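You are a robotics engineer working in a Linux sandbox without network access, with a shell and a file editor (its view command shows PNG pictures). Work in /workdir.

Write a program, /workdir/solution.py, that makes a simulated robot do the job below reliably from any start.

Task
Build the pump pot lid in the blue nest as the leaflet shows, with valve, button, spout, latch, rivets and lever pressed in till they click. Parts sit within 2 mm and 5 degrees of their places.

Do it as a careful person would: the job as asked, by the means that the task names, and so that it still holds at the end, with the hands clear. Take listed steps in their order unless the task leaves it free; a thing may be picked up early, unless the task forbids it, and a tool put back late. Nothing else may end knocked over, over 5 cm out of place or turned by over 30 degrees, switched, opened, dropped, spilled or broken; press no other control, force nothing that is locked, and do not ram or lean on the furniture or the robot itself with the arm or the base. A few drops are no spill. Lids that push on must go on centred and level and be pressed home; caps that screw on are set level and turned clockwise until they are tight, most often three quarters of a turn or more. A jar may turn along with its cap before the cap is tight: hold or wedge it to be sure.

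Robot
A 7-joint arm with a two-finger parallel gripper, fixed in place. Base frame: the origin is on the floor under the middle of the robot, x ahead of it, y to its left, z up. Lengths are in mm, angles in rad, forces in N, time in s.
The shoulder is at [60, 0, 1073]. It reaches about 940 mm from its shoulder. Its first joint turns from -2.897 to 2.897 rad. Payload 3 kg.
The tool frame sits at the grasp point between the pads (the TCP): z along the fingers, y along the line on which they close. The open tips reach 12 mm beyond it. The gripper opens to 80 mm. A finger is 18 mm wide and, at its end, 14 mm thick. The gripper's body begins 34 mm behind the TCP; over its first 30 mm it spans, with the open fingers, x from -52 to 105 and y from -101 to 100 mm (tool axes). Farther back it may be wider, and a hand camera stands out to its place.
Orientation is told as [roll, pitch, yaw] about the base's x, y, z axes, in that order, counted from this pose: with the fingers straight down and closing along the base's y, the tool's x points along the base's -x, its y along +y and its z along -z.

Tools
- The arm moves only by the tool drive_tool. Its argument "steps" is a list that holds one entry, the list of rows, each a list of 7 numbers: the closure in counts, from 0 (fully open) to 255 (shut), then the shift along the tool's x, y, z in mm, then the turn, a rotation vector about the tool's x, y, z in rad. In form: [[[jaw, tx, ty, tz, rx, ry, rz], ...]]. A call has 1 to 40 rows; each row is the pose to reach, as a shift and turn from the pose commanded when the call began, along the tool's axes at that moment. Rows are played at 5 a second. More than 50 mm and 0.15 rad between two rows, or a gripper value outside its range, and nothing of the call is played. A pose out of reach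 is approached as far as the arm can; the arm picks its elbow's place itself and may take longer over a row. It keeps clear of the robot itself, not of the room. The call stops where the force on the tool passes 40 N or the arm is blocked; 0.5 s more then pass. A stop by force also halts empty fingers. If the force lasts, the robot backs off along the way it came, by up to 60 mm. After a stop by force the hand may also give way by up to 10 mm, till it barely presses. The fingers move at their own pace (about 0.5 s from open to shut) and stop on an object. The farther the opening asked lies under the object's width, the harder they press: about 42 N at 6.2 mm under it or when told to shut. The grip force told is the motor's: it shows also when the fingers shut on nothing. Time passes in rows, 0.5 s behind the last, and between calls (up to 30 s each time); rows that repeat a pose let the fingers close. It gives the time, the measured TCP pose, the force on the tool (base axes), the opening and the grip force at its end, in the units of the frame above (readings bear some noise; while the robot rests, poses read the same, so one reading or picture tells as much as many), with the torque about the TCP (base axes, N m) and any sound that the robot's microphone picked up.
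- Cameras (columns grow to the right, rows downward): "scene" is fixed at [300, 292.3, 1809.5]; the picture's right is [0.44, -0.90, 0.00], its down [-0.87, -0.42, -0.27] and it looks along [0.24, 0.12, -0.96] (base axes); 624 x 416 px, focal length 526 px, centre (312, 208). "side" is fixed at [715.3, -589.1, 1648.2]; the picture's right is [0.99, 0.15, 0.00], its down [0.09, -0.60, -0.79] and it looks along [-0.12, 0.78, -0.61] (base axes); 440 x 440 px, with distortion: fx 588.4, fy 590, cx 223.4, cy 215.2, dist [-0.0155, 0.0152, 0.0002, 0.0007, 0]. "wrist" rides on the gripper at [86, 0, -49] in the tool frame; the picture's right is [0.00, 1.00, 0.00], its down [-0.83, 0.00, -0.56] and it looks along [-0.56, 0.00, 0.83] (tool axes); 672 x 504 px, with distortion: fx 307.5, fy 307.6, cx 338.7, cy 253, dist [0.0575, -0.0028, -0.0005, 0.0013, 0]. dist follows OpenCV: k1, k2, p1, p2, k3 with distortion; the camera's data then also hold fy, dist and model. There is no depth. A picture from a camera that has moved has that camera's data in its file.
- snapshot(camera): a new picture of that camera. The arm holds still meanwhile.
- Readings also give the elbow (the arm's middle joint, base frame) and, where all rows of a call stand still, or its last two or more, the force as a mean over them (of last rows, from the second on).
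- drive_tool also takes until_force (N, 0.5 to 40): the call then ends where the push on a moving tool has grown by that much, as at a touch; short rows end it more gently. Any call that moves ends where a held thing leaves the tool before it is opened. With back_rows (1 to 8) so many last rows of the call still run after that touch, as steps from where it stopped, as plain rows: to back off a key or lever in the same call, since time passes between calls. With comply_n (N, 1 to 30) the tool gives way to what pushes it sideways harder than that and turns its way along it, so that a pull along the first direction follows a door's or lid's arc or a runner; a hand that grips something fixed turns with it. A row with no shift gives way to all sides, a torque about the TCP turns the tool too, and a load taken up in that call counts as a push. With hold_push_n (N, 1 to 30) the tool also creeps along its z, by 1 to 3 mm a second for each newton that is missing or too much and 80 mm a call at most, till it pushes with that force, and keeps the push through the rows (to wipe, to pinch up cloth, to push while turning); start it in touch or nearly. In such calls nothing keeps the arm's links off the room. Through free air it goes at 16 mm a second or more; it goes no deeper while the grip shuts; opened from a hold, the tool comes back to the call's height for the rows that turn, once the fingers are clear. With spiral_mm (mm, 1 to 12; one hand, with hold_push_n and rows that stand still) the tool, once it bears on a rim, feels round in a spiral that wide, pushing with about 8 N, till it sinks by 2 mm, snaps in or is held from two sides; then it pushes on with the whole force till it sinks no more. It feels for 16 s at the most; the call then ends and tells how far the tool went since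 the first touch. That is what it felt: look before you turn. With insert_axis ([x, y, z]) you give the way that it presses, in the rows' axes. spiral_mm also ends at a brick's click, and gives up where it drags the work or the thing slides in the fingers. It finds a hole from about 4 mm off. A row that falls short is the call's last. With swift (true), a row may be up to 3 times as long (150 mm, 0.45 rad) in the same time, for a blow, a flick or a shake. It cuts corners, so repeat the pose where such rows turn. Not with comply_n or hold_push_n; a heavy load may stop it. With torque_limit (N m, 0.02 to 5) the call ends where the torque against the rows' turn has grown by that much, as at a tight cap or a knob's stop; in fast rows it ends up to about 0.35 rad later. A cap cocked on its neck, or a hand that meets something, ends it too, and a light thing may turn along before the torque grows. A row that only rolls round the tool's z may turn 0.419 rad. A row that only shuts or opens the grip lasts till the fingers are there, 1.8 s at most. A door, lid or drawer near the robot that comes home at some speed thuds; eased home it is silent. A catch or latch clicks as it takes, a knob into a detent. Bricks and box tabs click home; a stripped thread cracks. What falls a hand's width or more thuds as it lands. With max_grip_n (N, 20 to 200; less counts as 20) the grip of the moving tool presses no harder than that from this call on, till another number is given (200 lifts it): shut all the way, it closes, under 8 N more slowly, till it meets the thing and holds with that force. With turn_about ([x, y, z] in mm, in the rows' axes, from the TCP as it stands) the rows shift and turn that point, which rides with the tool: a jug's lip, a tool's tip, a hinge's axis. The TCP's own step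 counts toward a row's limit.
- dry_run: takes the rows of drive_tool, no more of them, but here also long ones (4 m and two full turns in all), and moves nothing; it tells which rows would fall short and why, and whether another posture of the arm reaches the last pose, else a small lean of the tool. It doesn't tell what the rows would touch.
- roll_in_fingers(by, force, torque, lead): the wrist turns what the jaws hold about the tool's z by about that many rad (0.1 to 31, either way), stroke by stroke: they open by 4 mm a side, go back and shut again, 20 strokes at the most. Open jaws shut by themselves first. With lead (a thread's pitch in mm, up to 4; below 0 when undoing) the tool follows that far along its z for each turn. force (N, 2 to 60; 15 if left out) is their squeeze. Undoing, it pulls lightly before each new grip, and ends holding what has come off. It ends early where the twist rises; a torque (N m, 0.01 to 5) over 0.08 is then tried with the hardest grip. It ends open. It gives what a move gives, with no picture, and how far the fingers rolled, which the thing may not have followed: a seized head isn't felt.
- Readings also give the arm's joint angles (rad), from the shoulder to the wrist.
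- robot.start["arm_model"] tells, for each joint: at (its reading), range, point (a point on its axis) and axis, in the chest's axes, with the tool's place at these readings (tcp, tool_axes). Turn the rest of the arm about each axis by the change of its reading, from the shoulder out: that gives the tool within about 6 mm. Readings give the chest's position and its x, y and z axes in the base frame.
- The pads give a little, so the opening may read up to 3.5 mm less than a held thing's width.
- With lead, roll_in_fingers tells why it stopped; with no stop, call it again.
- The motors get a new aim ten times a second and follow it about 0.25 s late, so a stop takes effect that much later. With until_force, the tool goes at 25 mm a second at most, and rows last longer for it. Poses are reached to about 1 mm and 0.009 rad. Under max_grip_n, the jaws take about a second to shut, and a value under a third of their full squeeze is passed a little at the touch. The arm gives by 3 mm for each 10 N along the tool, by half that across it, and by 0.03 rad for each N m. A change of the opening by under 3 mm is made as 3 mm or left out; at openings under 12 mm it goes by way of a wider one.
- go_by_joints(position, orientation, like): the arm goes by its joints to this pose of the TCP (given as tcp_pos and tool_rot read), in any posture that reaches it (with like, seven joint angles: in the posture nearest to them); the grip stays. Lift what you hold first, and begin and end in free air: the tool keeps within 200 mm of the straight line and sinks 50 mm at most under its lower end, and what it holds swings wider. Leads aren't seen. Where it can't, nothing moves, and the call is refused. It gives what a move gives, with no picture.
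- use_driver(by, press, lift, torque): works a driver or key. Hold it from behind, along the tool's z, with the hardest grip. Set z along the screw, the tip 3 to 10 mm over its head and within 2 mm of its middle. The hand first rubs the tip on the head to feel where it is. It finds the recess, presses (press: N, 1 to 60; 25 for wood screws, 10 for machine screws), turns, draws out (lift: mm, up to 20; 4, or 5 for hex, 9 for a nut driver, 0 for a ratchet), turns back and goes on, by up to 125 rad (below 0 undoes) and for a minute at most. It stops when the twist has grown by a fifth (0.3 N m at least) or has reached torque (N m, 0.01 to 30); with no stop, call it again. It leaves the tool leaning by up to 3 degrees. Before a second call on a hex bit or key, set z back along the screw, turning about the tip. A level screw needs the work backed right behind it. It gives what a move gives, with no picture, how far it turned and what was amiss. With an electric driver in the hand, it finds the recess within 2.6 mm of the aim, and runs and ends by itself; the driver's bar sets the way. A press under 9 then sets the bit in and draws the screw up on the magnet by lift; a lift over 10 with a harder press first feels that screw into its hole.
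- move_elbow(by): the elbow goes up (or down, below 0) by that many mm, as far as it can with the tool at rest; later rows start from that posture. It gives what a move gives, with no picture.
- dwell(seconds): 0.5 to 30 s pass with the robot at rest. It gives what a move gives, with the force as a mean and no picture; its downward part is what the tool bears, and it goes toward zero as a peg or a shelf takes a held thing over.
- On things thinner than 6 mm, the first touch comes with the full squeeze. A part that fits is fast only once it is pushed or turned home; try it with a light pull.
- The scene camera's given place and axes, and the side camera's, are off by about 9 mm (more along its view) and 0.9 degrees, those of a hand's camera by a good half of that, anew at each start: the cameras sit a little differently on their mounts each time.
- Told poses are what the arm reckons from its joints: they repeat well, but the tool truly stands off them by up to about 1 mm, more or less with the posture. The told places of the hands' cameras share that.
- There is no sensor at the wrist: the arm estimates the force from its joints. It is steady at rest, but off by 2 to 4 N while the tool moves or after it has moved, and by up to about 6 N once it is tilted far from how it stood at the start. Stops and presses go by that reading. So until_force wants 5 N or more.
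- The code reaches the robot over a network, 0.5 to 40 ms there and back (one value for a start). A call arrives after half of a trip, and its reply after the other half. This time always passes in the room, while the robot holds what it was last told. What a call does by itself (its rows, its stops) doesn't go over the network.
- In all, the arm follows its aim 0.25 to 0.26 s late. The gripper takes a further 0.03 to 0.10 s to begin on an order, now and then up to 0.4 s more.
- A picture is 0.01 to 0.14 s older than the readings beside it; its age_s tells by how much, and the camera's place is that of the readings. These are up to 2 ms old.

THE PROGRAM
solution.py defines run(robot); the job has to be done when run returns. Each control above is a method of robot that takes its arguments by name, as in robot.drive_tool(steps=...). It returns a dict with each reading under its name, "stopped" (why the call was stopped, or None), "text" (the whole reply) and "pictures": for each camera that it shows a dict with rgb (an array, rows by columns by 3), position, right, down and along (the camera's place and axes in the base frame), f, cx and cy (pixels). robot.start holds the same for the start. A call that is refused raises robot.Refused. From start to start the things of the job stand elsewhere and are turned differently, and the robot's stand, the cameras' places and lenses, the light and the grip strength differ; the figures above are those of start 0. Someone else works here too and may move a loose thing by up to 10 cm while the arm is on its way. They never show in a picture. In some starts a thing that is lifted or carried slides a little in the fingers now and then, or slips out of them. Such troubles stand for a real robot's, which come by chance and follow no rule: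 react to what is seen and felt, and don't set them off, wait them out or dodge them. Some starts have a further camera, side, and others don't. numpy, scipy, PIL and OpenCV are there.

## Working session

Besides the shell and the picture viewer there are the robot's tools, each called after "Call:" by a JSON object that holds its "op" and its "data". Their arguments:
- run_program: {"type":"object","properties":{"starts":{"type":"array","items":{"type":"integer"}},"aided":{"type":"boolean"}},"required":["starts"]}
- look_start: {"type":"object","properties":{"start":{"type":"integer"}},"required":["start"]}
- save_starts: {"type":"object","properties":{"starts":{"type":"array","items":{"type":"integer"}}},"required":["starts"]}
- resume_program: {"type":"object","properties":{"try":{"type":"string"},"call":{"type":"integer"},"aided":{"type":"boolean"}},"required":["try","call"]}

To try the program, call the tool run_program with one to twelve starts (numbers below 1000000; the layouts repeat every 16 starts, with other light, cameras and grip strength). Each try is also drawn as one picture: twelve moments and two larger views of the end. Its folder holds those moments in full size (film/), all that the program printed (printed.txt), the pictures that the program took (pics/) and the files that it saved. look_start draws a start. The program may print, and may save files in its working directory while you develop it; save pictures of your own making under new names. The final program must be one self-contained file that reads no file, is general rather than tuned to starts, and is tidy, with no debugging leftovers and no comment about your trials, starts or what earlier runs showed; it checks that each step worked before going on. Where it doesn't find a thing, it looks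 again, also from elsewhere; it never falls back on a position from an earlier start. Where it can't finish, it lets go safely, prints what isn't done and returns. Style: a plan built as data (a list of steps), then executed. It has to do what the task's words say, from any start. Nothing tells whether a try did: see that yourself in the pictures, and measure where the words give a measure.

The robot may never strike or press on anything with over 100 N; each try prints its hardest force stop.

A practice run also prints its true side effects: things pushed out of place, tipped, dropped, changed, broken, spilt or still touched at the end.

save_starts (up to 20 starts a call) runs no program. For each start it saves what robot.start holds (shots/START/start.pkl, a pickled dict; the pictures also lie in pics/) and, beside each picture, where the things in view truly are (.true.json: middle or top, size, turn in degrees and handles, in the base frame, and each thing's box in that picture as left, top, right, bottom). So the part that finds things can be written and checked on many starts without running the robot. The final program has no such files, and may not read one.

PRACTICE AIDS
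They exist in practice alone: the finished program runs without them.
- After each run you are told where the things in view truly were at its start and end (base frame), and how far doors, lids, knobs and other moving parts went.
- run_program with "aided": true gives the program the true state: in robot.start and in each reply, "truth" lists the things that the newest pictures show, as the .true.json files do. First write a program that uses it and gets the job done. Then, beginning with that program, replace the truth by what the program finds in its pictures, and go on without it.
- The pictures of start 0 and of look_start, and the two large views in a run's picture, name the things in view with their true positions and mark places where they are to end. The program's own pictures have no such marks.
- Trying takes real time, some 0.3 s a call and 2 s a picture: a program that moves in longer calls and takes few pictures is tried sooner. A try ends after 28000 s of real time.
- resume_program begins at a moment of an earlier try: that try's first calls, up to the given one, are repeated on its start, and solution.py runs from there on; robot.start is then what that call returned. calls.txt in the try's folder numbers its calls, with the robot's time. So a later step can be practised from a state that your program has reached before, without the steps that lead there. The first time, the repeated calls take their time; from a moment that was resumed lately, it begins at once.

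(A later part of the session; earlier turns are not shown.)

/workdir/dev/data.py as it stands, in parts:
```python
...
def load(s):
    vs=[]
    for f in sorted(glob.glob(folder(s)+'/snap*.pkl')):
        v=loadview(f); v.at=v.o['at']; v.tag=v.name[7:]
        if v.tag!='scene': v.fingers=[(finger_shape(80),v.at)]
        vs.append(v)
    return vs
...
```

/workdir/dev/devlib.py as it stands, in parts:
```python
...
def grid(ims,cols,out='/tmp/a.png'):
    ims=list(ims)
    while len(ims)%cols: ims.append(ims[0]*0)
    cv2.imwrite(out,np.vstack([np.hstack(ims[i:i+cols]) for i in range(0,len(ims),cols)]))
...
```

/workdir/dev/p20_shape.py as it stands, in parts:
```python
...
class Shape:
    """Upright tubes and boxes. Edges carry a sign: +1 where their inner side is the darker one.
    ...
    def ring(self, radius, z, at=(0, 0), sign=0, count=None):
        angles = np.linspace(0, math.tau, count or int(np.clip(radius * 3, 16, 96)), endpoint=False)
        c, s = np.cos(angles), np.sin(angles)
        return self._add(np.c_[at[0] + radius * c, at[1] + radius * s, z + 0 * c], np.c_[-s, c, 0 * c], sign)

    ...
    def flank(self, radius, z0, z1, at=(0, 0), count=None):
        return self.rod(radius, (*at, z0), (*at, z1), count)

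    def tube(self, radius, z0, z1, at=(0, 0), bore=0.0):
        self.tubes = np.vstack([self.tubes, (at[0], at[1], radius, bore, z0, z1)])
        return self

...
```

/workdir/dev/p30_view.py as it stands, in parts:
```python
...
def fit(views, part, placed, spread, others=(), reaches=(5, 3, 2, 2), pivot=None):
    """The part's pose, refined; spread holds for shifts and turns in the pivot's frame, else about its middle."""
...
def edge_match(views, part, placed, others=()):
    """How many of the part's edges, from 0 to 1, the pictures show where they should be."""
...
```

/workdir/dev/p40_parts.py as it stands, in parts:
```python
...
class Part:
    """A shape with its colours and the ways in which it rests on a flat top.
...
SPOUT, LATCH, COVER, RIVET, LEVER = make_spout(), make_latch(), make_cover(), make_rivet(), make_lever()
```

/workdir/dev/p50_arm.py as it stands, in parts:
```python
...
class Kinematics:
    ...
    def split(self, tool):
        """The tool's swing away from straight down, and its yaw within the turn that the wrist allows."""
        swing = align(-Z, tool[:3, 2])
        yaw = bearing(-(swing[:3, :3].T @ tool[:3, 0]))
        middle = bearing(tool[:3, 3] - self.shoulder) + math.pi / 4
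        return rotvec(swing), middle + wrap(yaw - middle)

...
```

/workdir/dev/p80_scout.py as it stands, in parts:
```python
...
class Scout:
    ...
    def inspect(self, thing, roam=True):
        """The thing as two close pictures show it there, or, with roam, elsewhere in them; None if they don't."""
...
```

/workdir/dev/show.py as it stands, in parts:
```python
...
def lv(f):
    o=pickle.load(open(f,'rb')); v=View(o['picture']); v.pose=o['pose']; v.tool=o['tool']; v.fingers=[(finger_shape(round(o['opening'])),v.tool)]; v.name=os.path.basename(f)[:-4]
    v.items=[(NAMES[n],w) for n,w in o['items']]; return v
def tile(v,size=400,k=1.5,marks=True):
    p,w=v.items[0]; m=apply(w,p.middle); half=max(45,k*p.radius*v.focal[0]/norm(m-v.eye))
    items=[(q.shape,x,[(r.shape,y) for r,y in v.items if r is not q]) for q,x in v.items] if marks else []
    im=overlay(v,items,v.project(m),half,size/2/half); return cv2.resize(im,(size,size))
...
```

```bash
cd /workdir/dev; cat p85_worker.py p90_main.py
```

```text
# ---------------------------------------------------------------------------
# Handling a part
# ---------------------------------------------------------------------------

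HOVER = 50.0
TOUCH = 8.0
SOFT_GRIP, FIRM_GRIP = 20, 200
SLIDES = (1.5, 3.0, 4.5, 6.0, 8.0)
TIPS = [turn(axis * angle) for axis, angle in ((X, 0.05), (X, -0.05), (Y, 0.06), (Y, -0.06))]
PECKS = (0 * X, 0 * X, X, -X, Y, -Y, 2 * X, -2 * X)


class Handler(Scout):
    """Takes a part, carries it and sets it down. held is the load's pose in the tool's frame."""

    def take(self, thing, move):
        arm, part = self.arm, thing.part
        self.travel(move.source @ move.tool, HOVER, move.hold.opening)
        view, others = self.snap(), self.bench.solids(thing)
        if len(view.visible(part.shape, move.source, view.in_the_way(others, thing.middle, part.radius))) > 20:
            seen = fit([view], part, move.source, (0.3, 0.3, 0.2, 0.003, 0.003, 0.01), others, (3, 2))
            score = edge_match([view], part, seen, others)
            say(" hover", view.number, score, difference(seen, move.source)[:3])  #dbg
            keep(view, "hover", [(part, seen)])  #dbg
            if score < 0.35:
                raise Trouble(f"the {part.name} isn't where it was")
            move.source = seen
        grip = move.source @ move.tool
        if not (arm.move(raised(grip, 8), until_force=TOUCH + 2) and arm.move(grip, step=2.5, until_force=TOUCH)):
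            if arm.at[2, 3] > grip[2, 3] + 1.5:
                raise Trouble(f"the fingers met something at the {part.name}")
        arm.set_jaws(0, max_grip_n=SOFT_GRIP if part in (SPRING, BELLOWS) else FIRM_GRIP)
        say(" grip", arm.opening, move.hold.width, difference(arm.at, grip)[:3])  #dbg
        if not max(0.8, move.hold.width - 4.5) < arm.opening < move.hold.width + 1.5:
            arm.set_jaws(move.hold.opening)
            raise Trouble(f"the fingers didn't get the {part.name}")
        self.bench.parts.remove(thing)
        self.load, self.width, arm.emptied = thing, arm.opening, False
        self.held = shift(apply(inverse(arm.at), grip[:3, 3]) * (1, 0, 1)) @ inverse(move.tool)
        arm.rise(30, until_force=20)

    def holding(self):
        return not self.arm.emptied and self.arm.opening > max(0.5 * self.width, self.width - 6)

    def let_go(self, where, opening):
        """Opens the fingers and lifts them clear; the load is then expected at this pose."""
        self.load.pose = where
        self.bench.parts.append(self.load)
        self.load = None
        self.arm.set_jaws(opening)
        self.arm.rise(35, until_force=20)

    def see_load(self, view, move):
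        """Measures how the load sits in the fingers, where it may have tipped, or slid downward at any time."""
        part, guess = self.load.part, view.tool @ self.held
        if not self.holding():
            raise Trouble(f"the {part.name} slipped out")
        ways = [-Z] + [way for way in [-guess[:3, :3] @ move.source[2, :3]] if way[2] > -0.9]
        ways += [unit(sum(ways))] * (len(ways) - 1)
        spread = (0.4, 0.3, 0.4, 0.03, 0.02, 0.01)
        tipped = [view.tool @ tip @ self.held for tip in TIPS]
        slid = [shift(way * length) @ guess for way in ways for length in SLIDES]
        seen, score = best_fit([view], part, [guess, *tipped, *slid], spread, pivot=view.tool)
        if score < 0.6:
            guesses = [seen, *(shift(way * length) @ where for way in ways for length in SLIDES for where in tipped)]
            seen, score = best_fit([view], part, guesses, spread, pivot=view.tool)
        say(" load", view.number, score, difference(seen, guess)[:3], rotvec(inverse(view.tool) @ seen @ inverse(self.held)), "err", self.err(part, seen))  #dbg
        if score > 0.35:
            self.held = inverse(view.tool) @ seen
        elif move.berth.base is not None:
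            keep(view, "aim", [(part, seen)])  #dbg
            raise Trouble(f"the {part.name} sits askew in the fingers")

    def aim(self, move):
        """The load's goal, measured from here."""
        view, base, part = self.snap(), move.berth.base, self.load.part
        self.see_load(view, move)
        load = view.tool @ self.held
        if base is None:
            keep(view, "aim", [(part, load)])  #dbg
            return move.target
        others = [*self.bench.solids(base), (part.shape, load)]
        seen = fit([view], base.part, base.pose, (0.4, 0.4, 0.2, 0.002, 0.002, 0.004), others, (3, 2, 2))
        say(" base", edge_match([view], base.part, seen, others), difference(seen, base.pose))  #dbg
        keep(view, "aim", [(part, load), (base.part, seen)])  #dbg
        return seen @ inverse(base.pose) @ move.target

    def lower(self, move):
        """Lowers the load into its berth and gives its pose there."""
        arm, berth, target = self.arm, move.berth, move.target

        def tool_at(height):
            return raised(target, height) @ inverse(self.held)

        def is_in():
            height = (arm.at @ self.held)[2, 3] - target[2, 3]
            return berth.base is None or height < max(move.short + 2.5, min(berth.entry - 3, 6))

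        for peck in PECKS[:None if berth.tips else 2]:
            for _ in range(3):
                self.travel(tool_at(move.short), berth.entry + 16 - move.short)
                target = self.aim(move)
                if norm(difference(tool_at(berth.entry + 16), arm.aim) * (1, 1, 0, 60, 60, 60)) < 3:
                    break
            target = shift(arm.at[:3, :3] @ peck * (1, 1, 0)) @ target
            if arm.move(tool_at(berth.entry + 8), until_force=TOUCH):
                tip = -Z * self.load.part.peg
                onward = shift((apply(target, tip) - apply(arm.at @ self.held, tip)) * (1, 1, 0))
                if arm.move(onward @ tool_at(berth.entry + 3), step=2.5, until_force=TOUCH):
                    say(" near", onward[:2, 3], (apply(arm.at @ self.held, tip) - apply(target, tip))[:2])  #dbg
                    arm.move(onward @ tool_at(move.short - 1.5 * (move.short == 0)), step=2.5, until_force=TOUCH)
            say(" down", difference(arm.at, tool_at(0))[:3], arm.force, LOG[-1][-1])  #dbg
            if not self.holding():
                raise Trouble(f"the {self.load.part.name} slipped out")
            if not is_in() and not berth.tips:
                arm.feel_in(4)
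                say(" FEEL", difference(arm.at, tool_at(0))[:3], arm.force, [l[-40:] for l in LOG[-1][-1]])  #dbg
            if is_in():
                return target
            arm.move(tool_at(berth.entry + 16), until_force=20)
        raise Trouble(f"the {self.load.part.name} doesn't go in")

    def put_back(self, move):
        """Sets the load down where it came from; if it has fallen, it is expected under the hand."""
        where, part, rack = move.source, self.load.part, self.bench.rack
        if self.holding():
            with contextlib.suppress(Trouble):
                if self.bench.in_rack(self.load):
                    self.lower(dataclasses.replace(move, berth=Berth(where, rack, part.peg - part.proud), target=where, short=0))
                else:
                    self.travel(where @ inverse(self.held), part.peg + 15)
            self.arm.move(raised(where, 0.5) @ inverse(self.held), step=3.0, until_force=TOUCH)
        if not self.holding():
            below = apply(self.arm.at @ self.held, part.middle)
            where = level(*below[:2], self.bench.height(below)) @ part.rests[0]
        self.let_go(where, move.hold.opening)

    def carry(self, thing, move, forces=()):
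        """Takes the thing to the move's berth and presses it in with these forces; True if it got there."""
        say(" move", thing.part.name, move.cost, "w", move.hold.width, "lean", *[round(math.degrees(math.acos(min(1, -(w @ move.tool)[2, 2]))) * np.sign((w @ move.tool)[2, 0])) for w in (move.source, move.target)], "short", move.short, move.berth.base.part.name.upper() if move.berth.base else "ASIDE")  #dbg
        try:
            self.take(thing, move)
            target = self.lower(move)
        except Trouble as trouble:
            print(f"Trying again, as {trouble}.")
            say("TROUBLE", trouble)  #dbg
            if self.load is not None:
                self.put_back(move)
            return False
        if forces and move.short < 1.5 and self.arm.at[2, 2] < -0.95:
            self.arm.press(forces)
            say(" pressed", (self.arm.at @ self.held)[2, 3] - target[2, 3])  #dbg
        self.let_go(target, move.hold.opening)
        return True

    def push(self, thing, forces):
        """Presses on the thing's top with the fingertips: shut, or on the cover open to the width of its collar."""
        arm, opening = self.arm, 52 if thing.part is COVER else 0
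        top = apply(thing.pose, thing.part.crown) + Z * TIP
        terrain = Terrain(self.bench, [other for other in self.bench.things if other is not thing])
        tools = [tool_pose(top, yaw) for yaw in bearing(top - arm.model.shoulder) + np.arange(-1.5, 3.0, 0.1)]
        tool = max(tools, key=lambda tool: min(terrain.clearance(terrain.easy, tool, finger_points(opening))[0], 4)
                   + min(terrain.clearance(terrain.wide, tool, HAND_BODY)[0], 10) - 0.1 * abs(arm.model.split(tool)[1] - arm.yaw))
        self.travel(tool, 22, opening)
        if arm.move(raised(tool, 12), until_force=TOUCH):
            arm.move(raised(tool, -1.5), step=2.5, until_force=TOUCH)
        say(" touch", thing.part.name, arm.at[2, 3] - top[2], arm.force, LOG[-1][-1])  #dbg
        arm.press(forces)
        say(" pushed", arm.at[2, 3] - top[2], arm.force)  #dbg
        arm.move(raised(tool, 30))


# ---------------------------------------------------------------------------
# Building
# ---------------------------------------------------------------------------

FIRM, LIGHT = (12, 19, 25, 30, 33, 36), (12, 16)
TRIES = 12


class Builder(Handler):
    def __init__(self, robot):
        super().__init__(robot)
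        self.clicked = []

    def spare_clicks(self):
        """How many more parts were heard to click in, and not to pop out, than have been built in."""
        return self.arm.clicks - self.arm.pops - len(self.clicked)

    def sockets(self, thing):
        """The free holes of the rack in which this thing could stand, unless it stands in one."""
        bench, part = self.bench, thing.part
        berths = [Berth(bench.rack.pose @ socket, bench.rack, part.peg - part.proud, 7.0)
                  for socket in part.sockets if bench.rack and not bench.in_rack(thing)]
        return [berth for berth in berths
                if all(other is thing or other.distance(berth.pose[None, :3, 3])[0] > 8 for other in bench.parts)]

    def next_move(self, thing, seats):
        """What to move next, and how: the thing toward a seat or the rack, or first a neighbour that hinders the hand."""
        bench = self.bench
        near = sorted((other for other in bench.parts if other is not thing and thing.gap_to(other) < HAND_ROOM
                       and not bench.in_rack(other)), key=thing.gap_to)
        for limit, (count, mover) in itertools.product((HARD, 3 * HARD), enumerate([thing, *near])):
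            move = Planner(bench, self.arm, thing, without=near[:count]).best_move(seats, self.sockets(thing), limit)
            if move and mover is not thing:
                self.locate(mover)
                move = Planner(bench, self.arm, mover).move_aside(limit=limit, shunned=[thing])
            if move:
                return mover, move
        raise Trouble(f"there is no way to take the {thing.part.name}")

    def is_ready(self, thing, steps):
        """Whether the thing is out of the way and will be easy to build in when its turn comes."""
        bench, seats, to_come = self.bench, {JIG: self.bench.jig.pose}, []
        if thing.part.sockets and bench.rack:
            return bench.in_rack(thing)
        if thing.gap_to(bench.jig) < 8:
            return False
        for step in steps:
            seats[step.part] = seats[step.base] @ step.seat
            if step.part is thing.part:
                break
            to_come.append(Thing(step.part, seats[step.part]))
        return bench.from_nest(thing) > NEST_ROOM or bool(Planner(bench, self.arm, thing, to_come).move_between(
            thing.pose, [Berth(seats[thing.part], slack=10)], EASY))

    def stage(self, thing, steps):
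        """Brings the thing to the rack or to a bare place, as far as there is a way."""
        for _ in range(TRIES):
            self.locate(thing)
            if self.is_ready(thing, steps):
                return
            self.carry(*self.next_move(thing, []))

    def prepare(self, steps):
        """Stands the pegs in the rack and clears the nest, while there is still room for the hand to lean."""
        bench = self.bench
        for part, count in collections.Counter(step.part for step in steps).items():
            for _ in range(count - sum(thing.part is part for thing in bench.parts)):
                with contextlib.suppress(Trouble):
                    bench.parts.append(self.search(part, bench.jig.middle))
        for _ in range(2):
            for thing in sorted(bench.parts, key=lambda thing: (-thing.part.radius, bench.from_nest(thing))):
                with contextlib.suppress(Trouble):
                    if not self.is_ready(thing, steps):
                        self.stage(thing, steps)
        self.dump("prepared")  #dbg

    def settle_lid(self):
        """Presses the lid back down in the nest; a push on the spout's bracket can tip it."""
        for thing in self.clicked:
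            if thing.part is BUTTON:
                self.push(thing, LIGHT)

    def misfit(self, thing, seat):
        """Looks at the thing in its seat. Gives how far it is beside and above it, and how well it matches there."""
        bench, part, base = self.bench, thing.part, seat.base
        views = [self.look(thing.middle, 140 + part.radius, lean) for lean in (0.0, 0.6)]
        others = bench.solids(base)
        under = fit(views, base.part, base.pose, (0.4, 0.4, 0.2, 0.002, 0.002, 0.004), others, (3, 2, 2))
        goal = under @ inverse(base.pose) @ seat.pose
        guesses = [raised(goal, height) for height in (0, 2.5, 5, 8)]
        seen, score = best_fit(views, part, guesses, (1, 1, 1, 0.02, 0.02, 0.03), bench.solids(thing))
        off = difference(seen, goal)
        say(" SEATED", part.name, views[0].number, score, "base", edge_match(views, base.part, under, others), off[:3], "tilt", math.degrees(tilt(seen)), "yaw", off[5] * 57.3, "err", self.err(part, seen))  #dbg
        for view in views: keep(view, "seated", [(part, seen), (base.part, under)])  #dbg
        thing.pose = seen @ inverse(goal) @ seat.pose
        return norm(off[:2]) + part.radius * tilt(seen) / 3, off[2], score

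    def finish(self, thing, seat, step):
        """Pushes the thing home if it needs that; True if it then sits as it should."""
        if step.clicks:
            if self.spare_clicks() < 1 and step.part is not SPOUT:
                self.push(thing, FIRM)
            if self.spare_clicks() < 1:
                return False
            with contextlib.suppress(Trouble):
                if self.misfit(thing, seat)[2] < 0.3:
                    self.measure(thing)
            return norm(difference(thing.pose, seat.pose)[:3]) < 9
        beside, above, score = self.misfit(thing, seat)
        if thing.part is COVER and (above > 1.8 or beside > 2.2):
            self.push(thing, LIGHT)
            beside, above, score = self.misfit(thing, seat)
        return score > 0.4 and beside < 2.6 and above < 2.2

    def advance(self, thing, seat, step):
        """Makes the next move toward the thing's seat; True once it sits there."""
        self.locate(thing)
        mover, move = self.next_move(thing, [seat])
        if move.berth is not seat:
            self.carry(mover, move)
            return False
        if self.carry(thing, move, FIRM if step.clicks else ()) and self.finish(thing, seat, step):
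            return True
        if step.part in (LATCH, SPOUT):
            self.settle_lid()
        return False

    def build(self, step):
        bench = self.bench
        base = next(thing for thing in bench.fixtures if thing.part is step.base)
        seat = Berth(base.pose @ step.seat, base, step.entry, step.slack, step.tips)
        if all(thing.part is not step.part for thing in bench.parts):
            bench.parts.append(self.search(step.part, bench.jig.middle))
        thing = min((thing for thing in bench.parts if thing.part is step.part), key=bench.from_nest)
        setbacks = 0
        for _ in range(TRIES):
            try:
                if self.advance(thing, seat, step):
                    break
            except Trouble as trouble:
                say("SETBACK", trouble)  #dbg
                setbacks += 1
                if setbacks > 2:
                    raise
        else:
            raise Trouble(f"the {step.part.name} won't go in")
        thing.pose = level(*thing.pose[:2, 3], seat.pose[2, 3], bearing((seat if step.part.round else thing).pose[:3, 0]))
        bench.parts.remove(thing)
        bench.fixtures.append(thing)
        self.clicked += [thing] * step.clicks

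    def secure(self):
        """Presses the clicked parts in again, the latest first, if one of them was heard to come loose."""
        for thing in self.clicked[::-1] * 2:
            if self.spare_clicks() < 0 and thing.part not in (SPOUT, VALVE):
                self.push(thing, FIRM)
        if self.spare_clicks() < 0:
            raise Trouble("a part has come loose again")

    def withdraw(self):
        """Sets down what the fingers hold and takes the hand well clear."""
        if self.load is not None:
            self.arm.move(raised(self.arm.aim, self.bench.top - self.arm.at[2, 3]), step=5.0, until_force=TOUCH)
            self.let_go(self.arm.at @ self.held, self.arm.opening + 2 * JAW_GAP)
        self.arm.rise(max(0.0, BENCH_HEIGHT + 260 - self.arm.at[2, 3]), until_force=20)


# ---------------------------------------------------------------------------
# The plan
# ---------------------------------------------------------------------------

@dataclasses.dataclass
class Step:
    """A part, what it goes on and where; how far it goes in, and how far short of that it may be let go.

    tips tells that the seat juts out of the nest, so that pressing beside its hole would tip the lid.
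    """
    part: Part
    base: Part
    seat: np.ndarray
    entry: float
    slack: float = 0.0
    clicks: bool = False
    tips: bool = False


PLAN = [
    Step(HOUSING, JIG, shift(0, 0, 12), entry=19),
    Step(VALVE, HOUSING, shift(0, 0, 28.5), entry=10, clicks=True),
    Step(SPRING, HOUSING, shift(0, 0, 18), entry=23, slack=2),
    Step(BELLOWS, HOUSING, shift(0, 0, 18), entry=33, slack=2),
    Step(BUTTON, HOUSING, shift(0, 0, 58.6), entry=7, clicks=True),
    Step(LATCH, HOUSING, shift(0, 58.3, 53.6), entry=21, slack=10, clicks=True, tips=True),
    Step(SPOUT, HOUSING, shift(0, -81, 38), entry=24.8, clicks=True, tips=True),
    Step(COVER, HOUSING, shift(0, 0, 50.8), entry=24),
    *(Step(RIVET, COVER, shift(*place, 11.6), entry=12.5, slack=5, clicks=True) for place in RIVET_PLACES),
    Step(LEVER, COVER, shift(42, 0, 11.8), entry=7.2, clicks=True),
]


def run(robot):
    builder, to_do = Builder(robot), list(PLAN)
    try:
        builder.locate_jig()
        builder.calibrate()
        builder.survey([step.part for step in PLAN])
        builder.prepare(PLAN)
        while to_do:
            builder.build(to_do[0])
            builder.secure()
            del to_do[0]
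        print("The lid is built.")
    except (Trouble, robot.Refused) as trouble:
        print(f"Stopped, as {trouble}. Not done: {', '.join(step.part.name for step in to_do)}.")
    finally:  #dbg
        builder.dump("end")  #dbg
        open("log.txt", "w").write("\n".join(" ".join(map(str, row)) for row in LOG))  #dbg
    with contextlib.suppress(robot.Refused):
        builder.withdraw()
```

```bash
cd /workdir/dev; export OMP_NUM_THREADS=1; cat show.py st.py; grep -n "met something" -B8 ../runs/020_start28/say.txt | head -90
```

```text
from data import *
NAMES.update(jig=JIG,rack=RACK)
def lv(f):
    o=pickle.load(open(f,'rb')); v=View(o['picture']); v.pose=o['pose']; v.tool=o['tool']; v.fingers=[(finger_shape(round(o['opening'])),v.tool)]; v.name=os.path.basename(f)[:-4]
    v.items=[(NAMES[n],w) for n,w in o['items']]; return v
def tile(v,size=400,k=1.5,marks=True):
    p,w=v.items[0]; m=apply(w,p.middle); half=max(45,k*p.radius*v.focal[0]/norm(m-v.eye))
    items=[(q.shape,x,[(r.shape,y) for r,y in v.items if r is not q]) for q,x in v.items] if marks else []
    im=overlay(v,items,v.project(m),half,size/2/half); return cv2.resize(im,(size,size))
if __name__=='__main__':
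    run=glob.glob(f'/workdir/runs/{sys.argv[1]}')[0]; fs=[f for a in sys.argv[2:] for f in sorted(glob.glob(f'{run}/v{a}*.pkl'))]
    n=len(fs); cols=min(n,4 if n>6 or n==4 else 3)
    grid([tile(lv(f),int(os.environ.get('S',320 if n>3 else 420)),float(os.environ.get('K',1.6)),not os.environ.get('RAW')) for f in fs],cols)
from show import *
class R:
    def __init__(s,start): s.start=start
def restore(run,tag='end'):
    run=glob.glob(f'/workdir/runs/{run}')[0]; d=pickle.load(open(f'{run}/state_{tag}.pkl','rb'))
    w=Builder(R(d['start'])); b=w.bench=Bench(d['jig'],w.arm.model.shoulder); b.room,b.foreign,b.area=d['room'],d['foreign'],d['area']; w.mount=d['mount']; w.arm.told=w.arm.aim=d['at']
    b.fixtures+=[Thing(NAMES[n],p) for n,p in d['fixtures'][1:]]; b.rack=next((t for t in b.fixtures if t.part is RACK),None); b.parts=[Thing(NAMES[n],p) for n,p in d['parts']]
    w.views=[lv(f) for f in sorted(glob.glob(run+'/v*survey.pkl'))]
    return w,b
def chart(b):
    im=np.dstack([b.area*80,np.minimum(b.room*3,255),np.minimum(b.foreign*2,255)]).astype(np.uint8)
    for th in b.things: im[b.cells(th.skin)]=255
    return np.ascontiguousarray(im[::-1])
if __name__=='__main__':
    grid([chart(restore(r,'survey')[1]) for r in sys.argv[1:]],2)
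157- load 139 0.64 [.02 -.02 .01] [-.00 .00 -.00] err [1.7 0.4 -3.9]
158- base 0.95 [.02 -.14 .14 -.00 -.00 .00]
159- near [0.2 -0.3] [0.3 0.5]
160- down [-0.6 .13 11.0] [1.0 1.9 2.4] ['stopped in row 5: touch']
161- FEEL [-1.9 4.4 6.1] [-2.7 1.0 8.7] ['since the first touch: [-1.9, 4.7, -4.5]']
162-inspect rivet 140 [(0.19, 1), (0.84, 12)] err [-.10 -1.6 0.5]
163- move rivet 4.51 w 13 lean -25 65 short 6.45 RACK
164- hover 142 0.78 [.10 0.2 -.14]
165:TROUBLE the fingers met something at the rivet
166-inspect rivet 143 [(0.87, 1)] err [-0.6 -1.8 0.8]
167- move rivet 4.36 w 13 lean -25 65 short 6.45 RACK
168- hover 145 0.80 [.05 0.2 -.12]
169:TROUBLE the fingers met something at the rivet
170-inspect rivet 146 [(0.86, 0)] err [-1.0 -1.8 0.6]
171- move rivet 4.48 w 13 lean -25 65 short 6.45 RACK
172- hover 148 0.82 [.14 .06 -.11]
173:TROUBLE the fingers met something at the rivet
174-inspect rivet 149 [(0.87, 0)] err [-0.2 -1.6 0.3]
175- move rivet 4.58 w 13 lean -30 60 short 7.00 RACK
176- hover 151 0.84 [0.2 -0.3 .10]
177:TROUBLE the fingers met something at the rivet
178-inspect rivet 152 [(0.86, 0)] err [.00 -1.7 0.4]
179- move rivet 4.54 w 13 lean -30 60 short 7.00 RACK
180- hover 154 0.81 [-0.2 .09 -.02]
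181:TROUBLE the fingers met something at the rivet
182-inspect rivet 155 [(0.86, 0)] err [.10 -1.7 0.5]
183- move rivet 4.49 w 13 lean -25 65 short 6.45 RACK
184- hover 157 0.82 [-.09 .12 -.04]
185:TROUBLE the fingers met something at the rivet
186-inspect rivet 158 [(0.86, 0)] err [-.10 -1.6 0.5]
187- move rivet 4.52 w 13 lean -30 60 short 7.00 RACK
188- hover 160 0.83 [.04 -.03 -.02]
189:TROUBLE the fingers met something at the rivet
190-inspect rivet 161 [(0.88, 0)] err [-0.2 -1.7 0.7]
191- move rivet 4.38 w 13 lean -25 65 short 6.45 RACK
192- hover 163 0.83 [.09 .02 -.07]
193:TROUBLE the fingers met something at the rivet
194-inspect rivet 164 [(0.82, 0)] err [.00 -1.7 0.8]
195- move rivet 4.39 w 13 lean -25 65 short 6.45 RACK
196- hover 166 0.80 [0.2 .11 -0.2]
197:TROUBLE the fingers met something at the rivet
198-inspect rivet 167 [(0.87, 0)] err [-.00 -1.6 0.8]
199- move rivet 4.40 w 13 lean -25 65 short 6.45 RACK
200- hover 169 0.82 [-.02 .04 -.04]
201:TROUBLE the fingers met something at the rivet
202-inspect rivet 170 [(0.85, 0)] err [.00 -1.7 1.0]
203- move rivet 4.27 w 13 lean -25 65 short 6.45 RACK
204- hover 172 0.77 [.03 0.3 -0.2]
205:TROUBLE the fingers met something at the rivet
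206-inspect rivet 173 [(0.86, 0)] err [.00 -1.6 0.7]
207- move rivet 4.44 w 13 lean -25 65 short 6.45 RACK
208- hover 175 0.83 [.06 .06 -.08]
209:TROUBLE the fingers met something at the rivet
210-inspect rivet 176 [(0.85, 0)] err [.00 -1.6 0.7]
211- move rivet 4.40 w 13 lean -25 65 short 6.45 RACK
212- hover 178 0.79 [-.02 .10 -.07]
213:TROUBLE the fingers met something at the rivet
214-inspect rivet 179 [(0.82, 0)] err [-0.2 -1.8 0.7]
215- move rivet 4.44 w 13 lean -25 65 short 6.45 RACK
216- hover 181 0.80 [.07 0.2 -.14]
217:TROUBLE the fingers met something at the rivet
218-inspect rivet 182 [(0.85, 0)] err [-0.2 -1.7 0.5]
219- move rivet 4.55 w 13 lean -30 60 short 7.00 RACK
220- hover 184 0.81 [.13 .03 -.10]
221:TROUBLE the fingers met something at the rivet
222-inspect rivet 185 [(0.87, 0)] err [-0.3 -1.6 0.3]
223- move rivet 4.55 w 13 lean -30 60 short 7.00 RACK
224- hover 187 0.80 [0.3 -.11 -.07]
225:TROUBLE the fingers met something at the rivet
226-inspect rivet 188 [(0.87, 0)] err [-0.3 -1.8 0.2]
227- move rivet 4.64 w 13 lean -30 60 short 7.00 RACK
228- hover 190 0.82 [.05 -.08 .04]
229:TROUBLE the fingers met something at the rivet
230-inspect rivet 191 [(0.87, 0)] err [-0.2 -1.7 0.2]
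231- move rivet 4.60 w 13 lean -30 60 short 7.00 RACK
232- hover 193 0.80 [.11 -.00 -.06]
233:TROUBLE the fingers met something at the rivet
234-inspect rivet 194 [(0.82, 1)] err [-.00 -1.7 0.9]
235- move rivet 4.28 w 13 lean -25 65 short 6.45 RACK
236- hover 196 0.76 [.00 0.4 -0.3]
237:TROUBLE the fingers met something at the rivet
238-inspect rivet 197 [(0.85, 0)] err [.00 -1.7 1.1]
239- move rivet 4.24 w 13 lean -25 65 short 6.45 RACK
240- hover 199 0.80 [.07 0.2 -.15]
241:TROUBLE the fingers met something at the rivet
242-inspect rivet 200 [(0.85, 0)] err [.00 -1.7 0.9]
243- move rivet 4.33 w 13 lean -25 65 short 6.45 RACK
244- hover 202 0.81 [.10 .12 -.13]
245:TROUBLE the fingers met something at the rivet
246-inspect rivet 203 [(0.86, 0)] err [-0.2 -1.8 0.8]
```

```bash
cd /workdir/dev; export OMP_NUM_THREADS=1; K=4 python show.py 020_start28 140 141 142 143 144 145; grep -n "touch" ../runs/020_start28/log.txt | sed -n '20,34p' | cut -c1-200
```

```text
632:1454.6 [624.7 279.4 802.2] [2.0, -0.7, -1.1] 19.5 [0.47, 0.83, 0.06, 1.48, -0.26, 1.23, -3.48] ['stopped in row 4: touch']
643:1480.8 [624.9 279.8 801.5] [1.9, -0.3, 1.0] 19.5 [0.49, 0.9, 0.06, 1.38, -0.28, 1.36, -3.47] ['stopped in row 4: touch']
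654:1507.1 [625.4 278.9 802.5] [3.3, -0.4, -0.7] 19.5 [0.48, 0.9, 0.06, 1.37, -0.28, 1.36, -3.47] ['stopped in row 4: touch']
665:1530.7 [625.2 278.2 802.8] [-0.2, 0.1, 0.4] 19.5 [0.49, 0.9, 0.05, 1.37, -0.27, 1.37, -3.48] ['stopped in row 4: touch']
676:1554.3 [624.7 279.2 802.2] [-1.5, 1.4, 2.1] 19.1 [0.48, 0.9, 0.06, 1.37, -0.28, 1.37, -3.47] ['stopped in row 4: touch']
687:1578.4 [624.9 280.  801.8] [-0.9, -0.1, 3.6] 19.1 [0.47, 0.84, 0.06, 1.48, -0.26, 1.24, -3.48] ['stopped in row 4: touch']
698:1604.9 [625.5 279.1 802.7] [2.0, -0.7, 2.7] 19.5 [0.48, 0.84, 0.05, 1.48, -0.25, 1.24, -3.49] ['stopped in row 4: touch']
709:1628.4 [625.5 279.6 802.2] [1.0, 1.2, 0.7] 19.1 [0.47, 0.84, 0.06, 1.48, -0.26, 1.23, -3.48] ['stopped in row 4: touch']
720:1651.8 [624.6 278.7 802.4] [1.5, 0.4, 0.0] 19.5 [0.46, 0.84, 0.06, 1.48, -0.26, 1.24, -3.49] ['stopped in row 3: touch']
935:2075.2 [539.7 525.1 841.1] [1.3, 0.9, 0.3] 58.1 [0.84, 0.79, -0.01, 1.5, 0.01, 0.87, -0.73] ['stopped in row 12: touch']
959:2122.9 [581.9 537.4 839.8] [2.4, -2.4, 2.1] 11.7 [0.8, 0.92, -0.0, 1.27, 0.01, 0.96, 0.19] ['stopped in row 7: touch']
976:2159.3 [625.1 281.3 802.8] [-0.8, 1.0, 1.7] 19.5 [0.56, 1.16, 0.02, 0.92, -0.32, 1.8, -0.36] ['stopped in row 4: touch']
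985:2181.7 [625.6 281.3 801. ] [-0.4, 0.6, 2.7] 19.5 [0.57, 1.16, -0.0, 0.93, -0.3, 1.78, -0.37] ['stopped in row 4: touch']
994:2202.7 [626.3 281.4 800.4] [0.4, 1.6, 2.3] 19.1 [0.57, 1.16, -0.01, 0.94, -0.3, 1.78, -0.37] ['stopped in row 4: touch']
1017:2247.5 [620.9 257.3 802.5] [2.3, 0.9, 3.7] 10.9 [0.51, 0.59, -0.07, 2.03, 2.27, 0.37, -2.65] ['stopped in row 5: touch']
```

View /tmp/a.png

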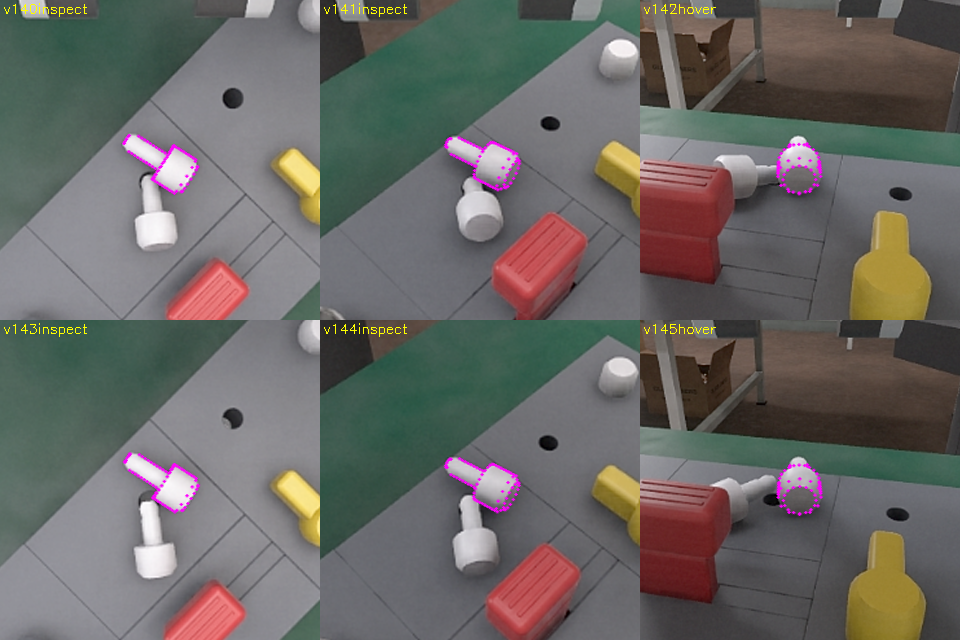

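```bash
cd /workdir/dev; sed -n '60,162p' ../runs/020_start28/say.txt | cut -c1-150
```

```text
 move rivet 0.42 w 13 lean 0 0 short 0.00 ASIDE
 hover 48 0.85 [-.05 -0.2 .02]
 grip 11.30 13 [-.13 .07 -.09]
 load 49 0.76 [-.14 -.02 .02] [-.01 .00 .00] err [-0.4 -2.0 .10]
 near [-0.6 -0.5] [-.09 -0.2]
 down [-.10 -0.2 -.09] [1.8 -0.6 0.2] ['stopped in row 2: touch']
inspect rivet 50 [(0.87, 1)] err [-0.3 -1.3 0.3]
 move rivet 3.41 w 13 lean -25 65 short 6.03 RACK
 hover 52 0.83 [-0.2 .06 .08]
 grip 11.30 13 [-0.4 -0.3 0.3]
 load 53 0.62 [0.8 -1.4 -5.0] [-.02 .08 -.00] err [1.5 -3.2 -5.4]
 base 0.88 [-.07 0.2 -.03 -.00 -.00 -.00]
 load 54 0.64 [0.2 -.02 .04] [.00 .01 -.00] err [1.5 -3.6 -5.3]
 base 0.96 [-.06 0.2 -.00 -.00 -.00 .00]
 near [.03 0.7] [-.02 0.9]
 down [.06 0.5 8.9] [-1.0 -0.9 4.5] ['stopped in row 5: touch']
 FEEL [2.5 -3.1 -1.2] [1.2 -0.7 1.4] ['since the first touch: [2.5, -3.8, -9.9]', 'd bears again, or is held from two sides']
inspect rivet 55 [(0.85, 0)] err [-1.3 -1.1 .00]
inspect rivet 57 [(0.84, 0)] err [-0.3 -1.2 0.6]
 move rivet 0.38 w 13 lean -5 -5 short 0.00 ASIDE
 hover 59 0.86 [-.10 0.2 .03]
 grip 11.30 13 [.10 -.01 .11]
 load 60 0.72 [-.05 .13 .03] [-.01 -.00 -.00] err [-0.8 -1.3 -0.2]
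 near [-0.5 -0.3] [-0.4 -0.9]
 down [-.00 -0.3 0.3] [0.3 0.4 3.4] []
inspect rivet 61 [(0.86, 2)] err [-0.6 -0.9 -.00]
 move rivet 3.99 w 13 lean -25 65 short 6.03 RACK
 hover 63 0.81 [-0.2 -0.2 0.2]
 grip 11.30 13 [-0.3 0.8 -0.2]
 load 64 0.63 [1.0 1.1 -7.1] [-.01 .08 -.00] err [2.2 1.9 -7.2]
 base 0.93 [0.2 .14 -.01 -.00 -.00 -.00]
 load 65 0.72 [-.10 0.3 -8.0] [.01 .01 .00] err [1.2 1.2 -15.6]
 base 0.98 [.07 -.10 .09 -.00 -.00 .00]
 near [.04 .00] [0.4 -.11]
 down [.13 -0.2 6.6] [2.0 1.0 2.1] []
inspect rivet 66 [(0.41, 3), (0.44, 17), (0.44, 17)] err [1.8 -1.9 6.9]
search rivet 0.60
inspect rivet 70 [(0.46, 1), (0.46, 4), (0.47, 4), (0.43, 28)] err [-91.1 130.6 -14.2]
search rivet 0.49
inspect rivet 72 [(0.28, 1), (0.26, 6), (0.66, 289), (0.45, 69)] err [-287.8 273.2 -21.8]
search rivet 0.49
inspect rivet 74 [(0.42, 2), (0.35, 11)] err [4.5 -1.0 -1.9]
search rivet 0.65
inspect rivet 80 [(0.29, 6), (0.41, 4), (0.48, 4), (0.43, 27)] err [-100.1 142.0 -16.0]
 move rivet 3.45 w 24.20 lean -7 -5 short 0.00 ASIDE
 hover 82 0.31 [.07 -.06 -.02]
TROUBLE the rivet isn't where it was
inspect rivet 83 [(0.38, 0), (0.36, 1)] err [-100.4 142.2 -15.9]
search rivet 0.61
inspect rivet 87 [(0.11, 2), (0.22, 7)] err [5.0 3.5 0.5]
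search rivet 0.53
inspect rivet 89 [(0.46, 1), (0.49, 8), (0.69, 224)] err [-303.6 257.5 -21.8]
 move rivet 0.94 w 24.20 lean 5 5 short 0.00 ASIDE
 hover 91 0.29 [0.2 -0.2 .01]
TROUBLE the rivet isn't where it was
inspect rivet 92 [(0.36, 2), (0.38, 2), (0.69, 227)] err [-315.2 218.8 -21.8]
inspect rivet 94 [(0.0, 1)] err [-315.0 219.4 -21.8]
search rivet 0.60
inspect rivet 98 [(0.12, 2), (0.21, 7)] err [4.9 3.5 0.5]
search rivet 0.55
inspect rivet 100 [(0.36, 1), (0.53, 7), (0.63, 248), (0.49, 25)] err [-299.8 263.3 -21.8]
 move rivet 2.64 w 6 lean -35 35 short 0.00 ASIDE
 hover 102 0.25 [-0.4 -.08 -.11]
TROUBLE the rivet isn't where it was
inspect rivet 103 [(0.37, 1), (0.36, 11), (0.65, 242), (0.49, 29)] err [-286.4 266.3 -21.8]
inspect rivet 105 [(0.0, 0)] err [-286.4 266.3 -21.8]
 move rivet 1.00 w 24.20 lean 0 0 short 0.00 ASIDE
 hover 107 0.26 [-0.5 0.3 -.05]
TROUBLE the rivet isn't where it was
inspect rivet 108 [(0.34, 1), (0.4, 8), (0.41, 30)] err [-86.6 128.4 -8.0]
search rivet 0.58
inspect rivet 112 [(0.5, 0), (0.53, 7), (0.68, 250), (0.64, 247)] err [-313.8 242.8 -21.8]
 move rivet 2.49 w 13 lean -30 40 short 4.52 ASIDE
 hover 114 0.17 [.12 -0.3 -.05]
TROUBLE the rivet isn't where it was
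inspect rivet 115 [(0.21, 1), (0.36, 7), (0.47, 20)] err [-100.4 142.4 -15.5]
search rivet 0.74
inspect rivet 119 [(0.14, 1), (0.22, 6)] err [3.1 -2.1 6.0]
search rivet 0.52
inspect rivet 125 [(0.24, 1), (0.43, 6), (0.46, 14), (0.45, 13)] err [-99.8 141.9 -15.8]
search rivet 0.49
inspect rivet 127 [(0.28, 1), (0.2, 12)] err [1.8 -1.6 6.0]
search rivet 0.45
inspect rivet 129 [(0.37, 2), (0.5, 1), (0.5, 1)] err [-469.7 573.1 -21.7]
inspect rivet 131 [(0.82, 0)] err [-0.2 -1.3 0.9]
 move rivet 2.38 w 13 lean 25 25 short 0.67 ASIDE
 hover 133 0.90 [.01 .09 .00]
 grip 11.30 13 [0.2 .02 -.09]
 load 134 0.83 [-.15 .06 .06] [-.01 .01 .00] err [-0.8 -1.4 1.0]
 near [-1.0 -.11] [-0.5 .01]
 down [-0.5 .06 1.1] [0.8 .10 -1.8] []
inspect rivet 135 [(0.88, 2)] err [-0.7 -1.7 .10]
 move rivet 3.95 w 13 lean -25 65 short 6.03 RACK
 hover 137 0.80 [-0.2 -0.2 0.2]
 grip 11.30 13 [0.2 0.3 0.7]
 load 138 0.61 [0.8 0.4 -3.8] [-.02 .07 -.00] err [1.4 1.2 -3.4]
 base 0.93 [.10 -0.2 .14 -.00 -.00 .00]
 load 139 0.64 [.02 -.02 .01] [-.00 .00 -.00] err [1.7 0.4 -3.9]
 base 0.95 [.02 -.14 .14 -.00 -.00 .00]
 near [0.2 -0.3] [0.3 0.5]
 down [-0.6 .13 11.0] [1.0 1.9 2.4] ['stopped in row 5: touch']
 FEEL [-1.9 4.4 6.1] [-2.7 1.0 8.7] ['since the first touch: [-1.9, 4.7, -4.5]']
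inspect rivet 140 [(0.19, 1), (0.84, 12)] err [-.10 -1.6 0.5]
```

```bash
cd /workdir/dev; cat w5.py; echo ------; cat w6.py; echo -----; cat data.py | head -60; cat ed.py build.sh
```

```text
from s2 import *
def desc(m): return m and f'{m.cost:.1f} w{m.hold.width} {[lean(x@m.tool) for x in (m.source,m.target)]} s{m.short:.0f}'
def diag(a):
    w,b,t,gap=make(a); step=PLAN[a[1]]; base=next(x for x in b.fixtures if x.part is step.base); seat=Berth(base.pose@step.seat,base,step.entry,step.slack)
    pl=Planner(b,w.arm,t); out=[f'{a} {t.part.name} at {apply(inverse(b.jig.pose),t.middle).round()} d {norm((t.middle-b.shoulder)[:2]):.0f} socket d {[round(norm((s.pose[:3,3]-b.shoulder)[:2])) for s in w.sockets(t)]}']
    out.append(f' direct seat {desc(pl.move_between(t.pose,[seat],12))} rack {desc(pl.move_between(t.pose,w.sockets(t),12)) if w.sockets(t) else None}')
    place=pl.free_places(())[0]
    for i,rest in enumerate(t.part.rests):
        ws=[level(*place,y)@rest for y in np.arange(6)*math.tau/6]
        f=lambda ms:desc(min(filter(None,ms),key=lambda m:m.cost,default=None))
        out.append(f' rest{i} first {f([pl.move_between(t.pose,[Berth(x,slack=8) for x in ws],12)])} seat {f([pl.move_between(x,[seat],12) for x in ws])} rack {f([pl.move_between(x,w.sockets(t),12) for x in ws]) if w.sockets(t) else None}')
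    return '\n'.join(out)
if __name__=='__main__':
    for r in Pool(2).imap(diag,eval(sys.argv[1])): print(r,flush=True)
------
from s1 import *
from st import restore
def desc(m): return m and f'{m.cost:.1f} w{m.hold.width} {[lean(x@m.tool) for x in (m.source,m.target)]} s{m.short:.0f}'
w,b=setup(2); t=next(x for x in b.parts if x.part is LATCH)
print(apply(inverse(b.jig.pose),t.middle),t.pose[2,:3],b.gap(LATCH,t.pose),[(o.part.name,round(t.gap_to(o))) for o in b.things if o is not t and t.gap_to(o)<80])
w2,b2=restore('015_start2','survey'); t2=next(x for x in b2.parts if x.part is LATCH); print(apply(inverse(b2.jig.pose),t2.middle),t2.pose[2,:3],b2.gap(LATCH,t2.pose))
for bb,ww,tt in((b,w,t),(b2,w2,t2)):
    pl=Planner(bb,ww.arm,tt); t0=time.time(); print(desc(pl.move_aside(limit=15)),time.time()-t0)
pl=Planner(b,w.arm,t)
for dz in (1,0,-1,-2):
    src=raised(t.pose,dz); res=[]
    for h in holds_of(LATCH):
        if src[2,:3]@h.tool[:3,2]<-.42 and abs(src[2,:3]@h.tool[:3,1])<.55 and len(h.spots):
            c=pl.end_costs(h,src,0.0)[0]+h.costs
            for s in np.argsort(c)[:30]:
                if np.isfinite(c[s]): res.append((round(c[s],1),h.width,lean(src@h.tool),h.spots[s].tolist(),pl.has_room(h,s,src)))
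    res.sort(); print(dz,len(res),sum(r[-1] for r in res),res[:3],[r for r in res if r[-1]][:3])
print(apply(inverse(b.jig.pose)@t.pose,LATCH.skin)[:,2].max())
-----
from devlib import *
from m7 import bench
import time,sys
def folder(s): return f'/workdir/runs/{"006" if s<8 else "007"}_start{s}'
def load(s):
    vs=[]
    for f in sorted(glob.glob(folder(s)+'/snap*.pkl')):
        v=loadview(f); v.at=v.o['at']; v.tag=v.name[7:]
        if v.tag!='scene': v.fingers=[(finger_shape(80),v.at)]
        vs.append(v)
    return vs
NAMES=dict(housing=HOUSING,spring=SPRING,bellows=BELLOWS,cover=COVER,valve=VALVE,button=BUTTON,spout=SPOUT,latch=LATCH,rivet=RIVET,lever=LEVER)
def truths(s):
    out=[]
    for t in pickle.load(open(folder(s)+'/truth.pkl','rb')):
        n=t['name'].split()[-1]
        if n in NAMES: out.append((NAMES[n],np.array(t['centre'],float),t))
    return out
np.set_printoptions(suppress=True,linewidth=200)
def loadcal(s):
    vs=[v for v in load(s) if v.tag!='scene']; mount,jig,rack=pickle.load(open(f'/workdir/dev/cal{s}.pkl','rb'))
    for v in vs: v.pose=v.told@mount
    jig=level(*jig[:3,3],bearing(jig[:3,0])); rack=level(*rack[:3,3],bearing(rack[:3,0]))
    return vs,jig,rack
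def nearest_views(vs,c,n):
    ok=[v for v in vs if v.open_to(c[None],v.fingers)[0] and v.within(v.project(c),30)]
    return sorted(ok,key=lambda v:norm(v.eye-c)+.3*norm(v.project(c)-v.centre))[:n]
def sub(f,a,b,n=1):
    s=open(f).read(); assert a in s,(f,a); open(f,'w').write(s.replace(a,b,n))
def between(f,a,b,new):
    s=open(f).read(); i=s.index(a); j=s.index(b,i) if b else len(s); open(f,'w').write(s[:i]+new+s[j:])
#!/bin/bash
# usage: build.sh tail.py
cd /workdir/dev
cat p[0-9][0-9]_*.py "$@" > ../solution.py
python -c "compile(open('/workdir/solution.py').read(),'s','exec')" && wc -l ../solution.py
```

```bash
cd /workdir/dev; export OMP_NUM_THREADS=1; cat > /tmp/v.py <<'E'
import sys; sys.path.insert(0,'/workdir/dev')
from show import *
fs=[glob.glob(f'/workdir/runs/020_start28/v{n}*.pkl')[0] for n in ('053','064','138','134')]
ts=[tile(lv(f),320,1.1,False) for f in fs]+[tile(lv(f),320,1.1,True) for f in fs]
grid(ts,4)
E
python /tmp/v.py
```

```text
(no output)
```

View /tmp/a.png

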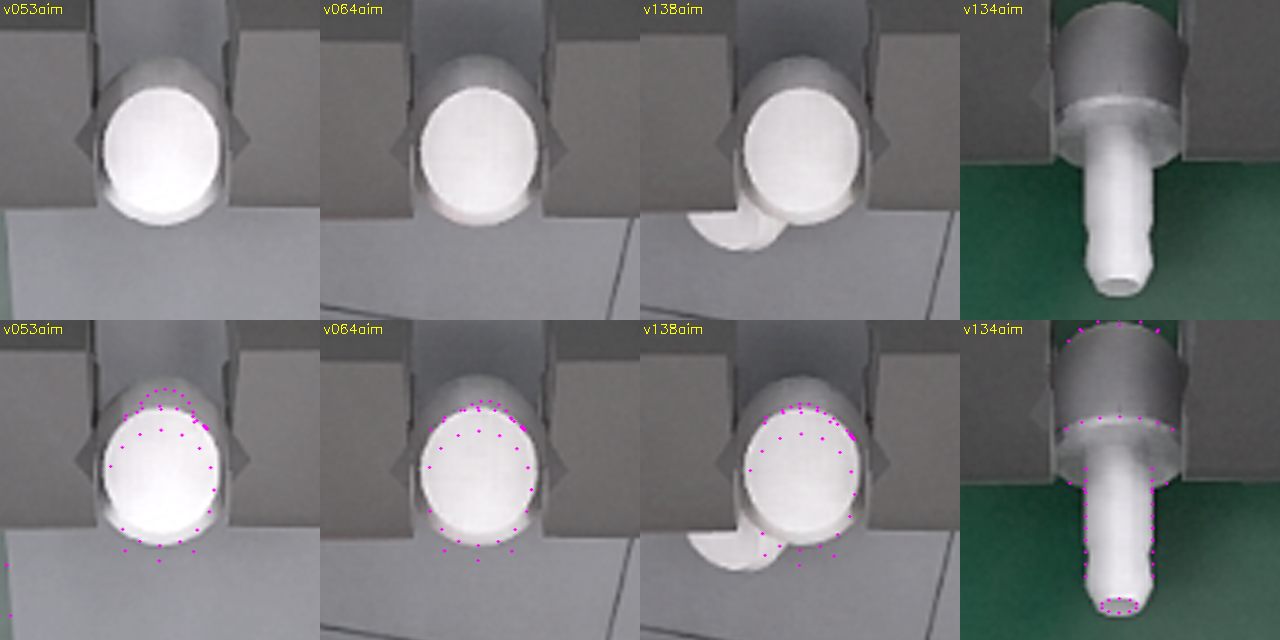

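```bash
cd /workdir/dev; export OMP_NUM_THREADS=1; cat > r1.py <<'E'
from show import *
from multiprocessing import Pool
import random
def model(rt,zt,zs,rb=6.5,zb=0,ro=6.5):
    shape = Shape().tube(ro, 0, zs).tube(rt, zs, zt).tube(3, -12.5, 0).tube(1.6, -14.1, -12.5)
    shape.flank(ro, zb, zs, count=8).ring(rb, 0, count=24).ring(rt, zt).ring(ro, zs, count=12)
    shape.flank(3, -12.5, 0, count=10).ring(1.6, -14.1, count=10)
    return Part("rivet", shape, RIVET.paint, round_=True)
sets={'lie':[],'stand':[],'seated':[]}
for run in sorted(glob.glob('/workdir/runs/0[12][09]_start*')):
    if not run.split('/')[-1].startswith(('019','020')): continue
    fs=sorted(glob.glob(run+'/v*inspect.pkl'))+sorted(glob.glob(run+'/v*seated.pkl'))
    for a,b in zip(fs[::2],fs[1::2]):
        o=pickle.load(open(a,'rb'))
        if o['items'][0][0]!='rivet': continue
        w=o['items'][0][1]
        sets['seated' if 'seated' in a else 'stand' if w[2,2]>.95 else 'lie'].append((a,b))
random.seed(1)
D={}
for k,l in sets.items():
    random.shuffle(l); D[k]=[]
    for a,b in l:
        vs=[lv(a),lv(b)]; w=vs[0].items[0][1]
        if edge_match(vs,RIVET,w)>(.7 if k!='seated' else .4): D[k].append((vs,w))
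        if len(D[k])>=14: break
def score(p):
    m=model(*p); out=[]
    for k,l in D.items():
        r=[]
        for vs,w in l:
            oth=[(q.shape,x) for q,x in vs[0].items[1:]]
            s=fit(vs,m,w,(1,1,1,.02,.02,.02),oth,(2,2)); r.append(edge_match(vs,m,s,oth))
        out.append(np.mean(r))
    return p,np.round(out,3)
if __name__=='__main__':
    print({k:len(v) for k,v in D.items()})
    for r in Pool(2).imap(score,eval(sys.argv[1])): print(*r,flush=True)
E
python r1.py "[(rt,zt,zs) for rt in (4.9,5.2,5.5,5.8) for zt,zs in ((10.1,8.4),(10.1,8.9),(10.1,9.3),(9.8,8.8))]"
```

```text
{'lie': 14, 'stand': 14, 'seated': 14}
(4.9, 10.1, 8.4) [0.861 0.811 0.71 ]
(4.9, 10.1, 8.9) [0.865 0.798 0.692]
(4.9, 10.1, 9.3) [0.863 0.786 0.683]
(4.9, 9.8, 8.8) [0.855 0.797 0.694]
(5.2, 10.1, 8.4) [0.862 0.814 0.727]
(5.2, 10.1, 8.9) [0.867 0.796 0.708]
(5.2, 10.1, 9.3) [0.864 0.794 0.696]
(5.2, 9.8, 8.8) [0.86  0.788 0.705]
(5.5, 10.1, 8.4) [0.86  0.763 0.668]
(5.5, 10.1, 8.9) [0.864 0.747 0.656]
(5.5, 10.1, 9.3) [0.863 0.75  0.638]
(5.5, 9.8, 8.8) [0.864 0.759 0.658]
(5.8, 10.1, 8.4) [0.842 0.709 0.615]
(5.8, 10.1, 8.9) [0.846 0.716 0.615]
(5.8, 10.1, 9.3) [0.845 0.712 0.604]
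(5.8, 9.8, 8.8) [0.848 0.722 0.623]
```

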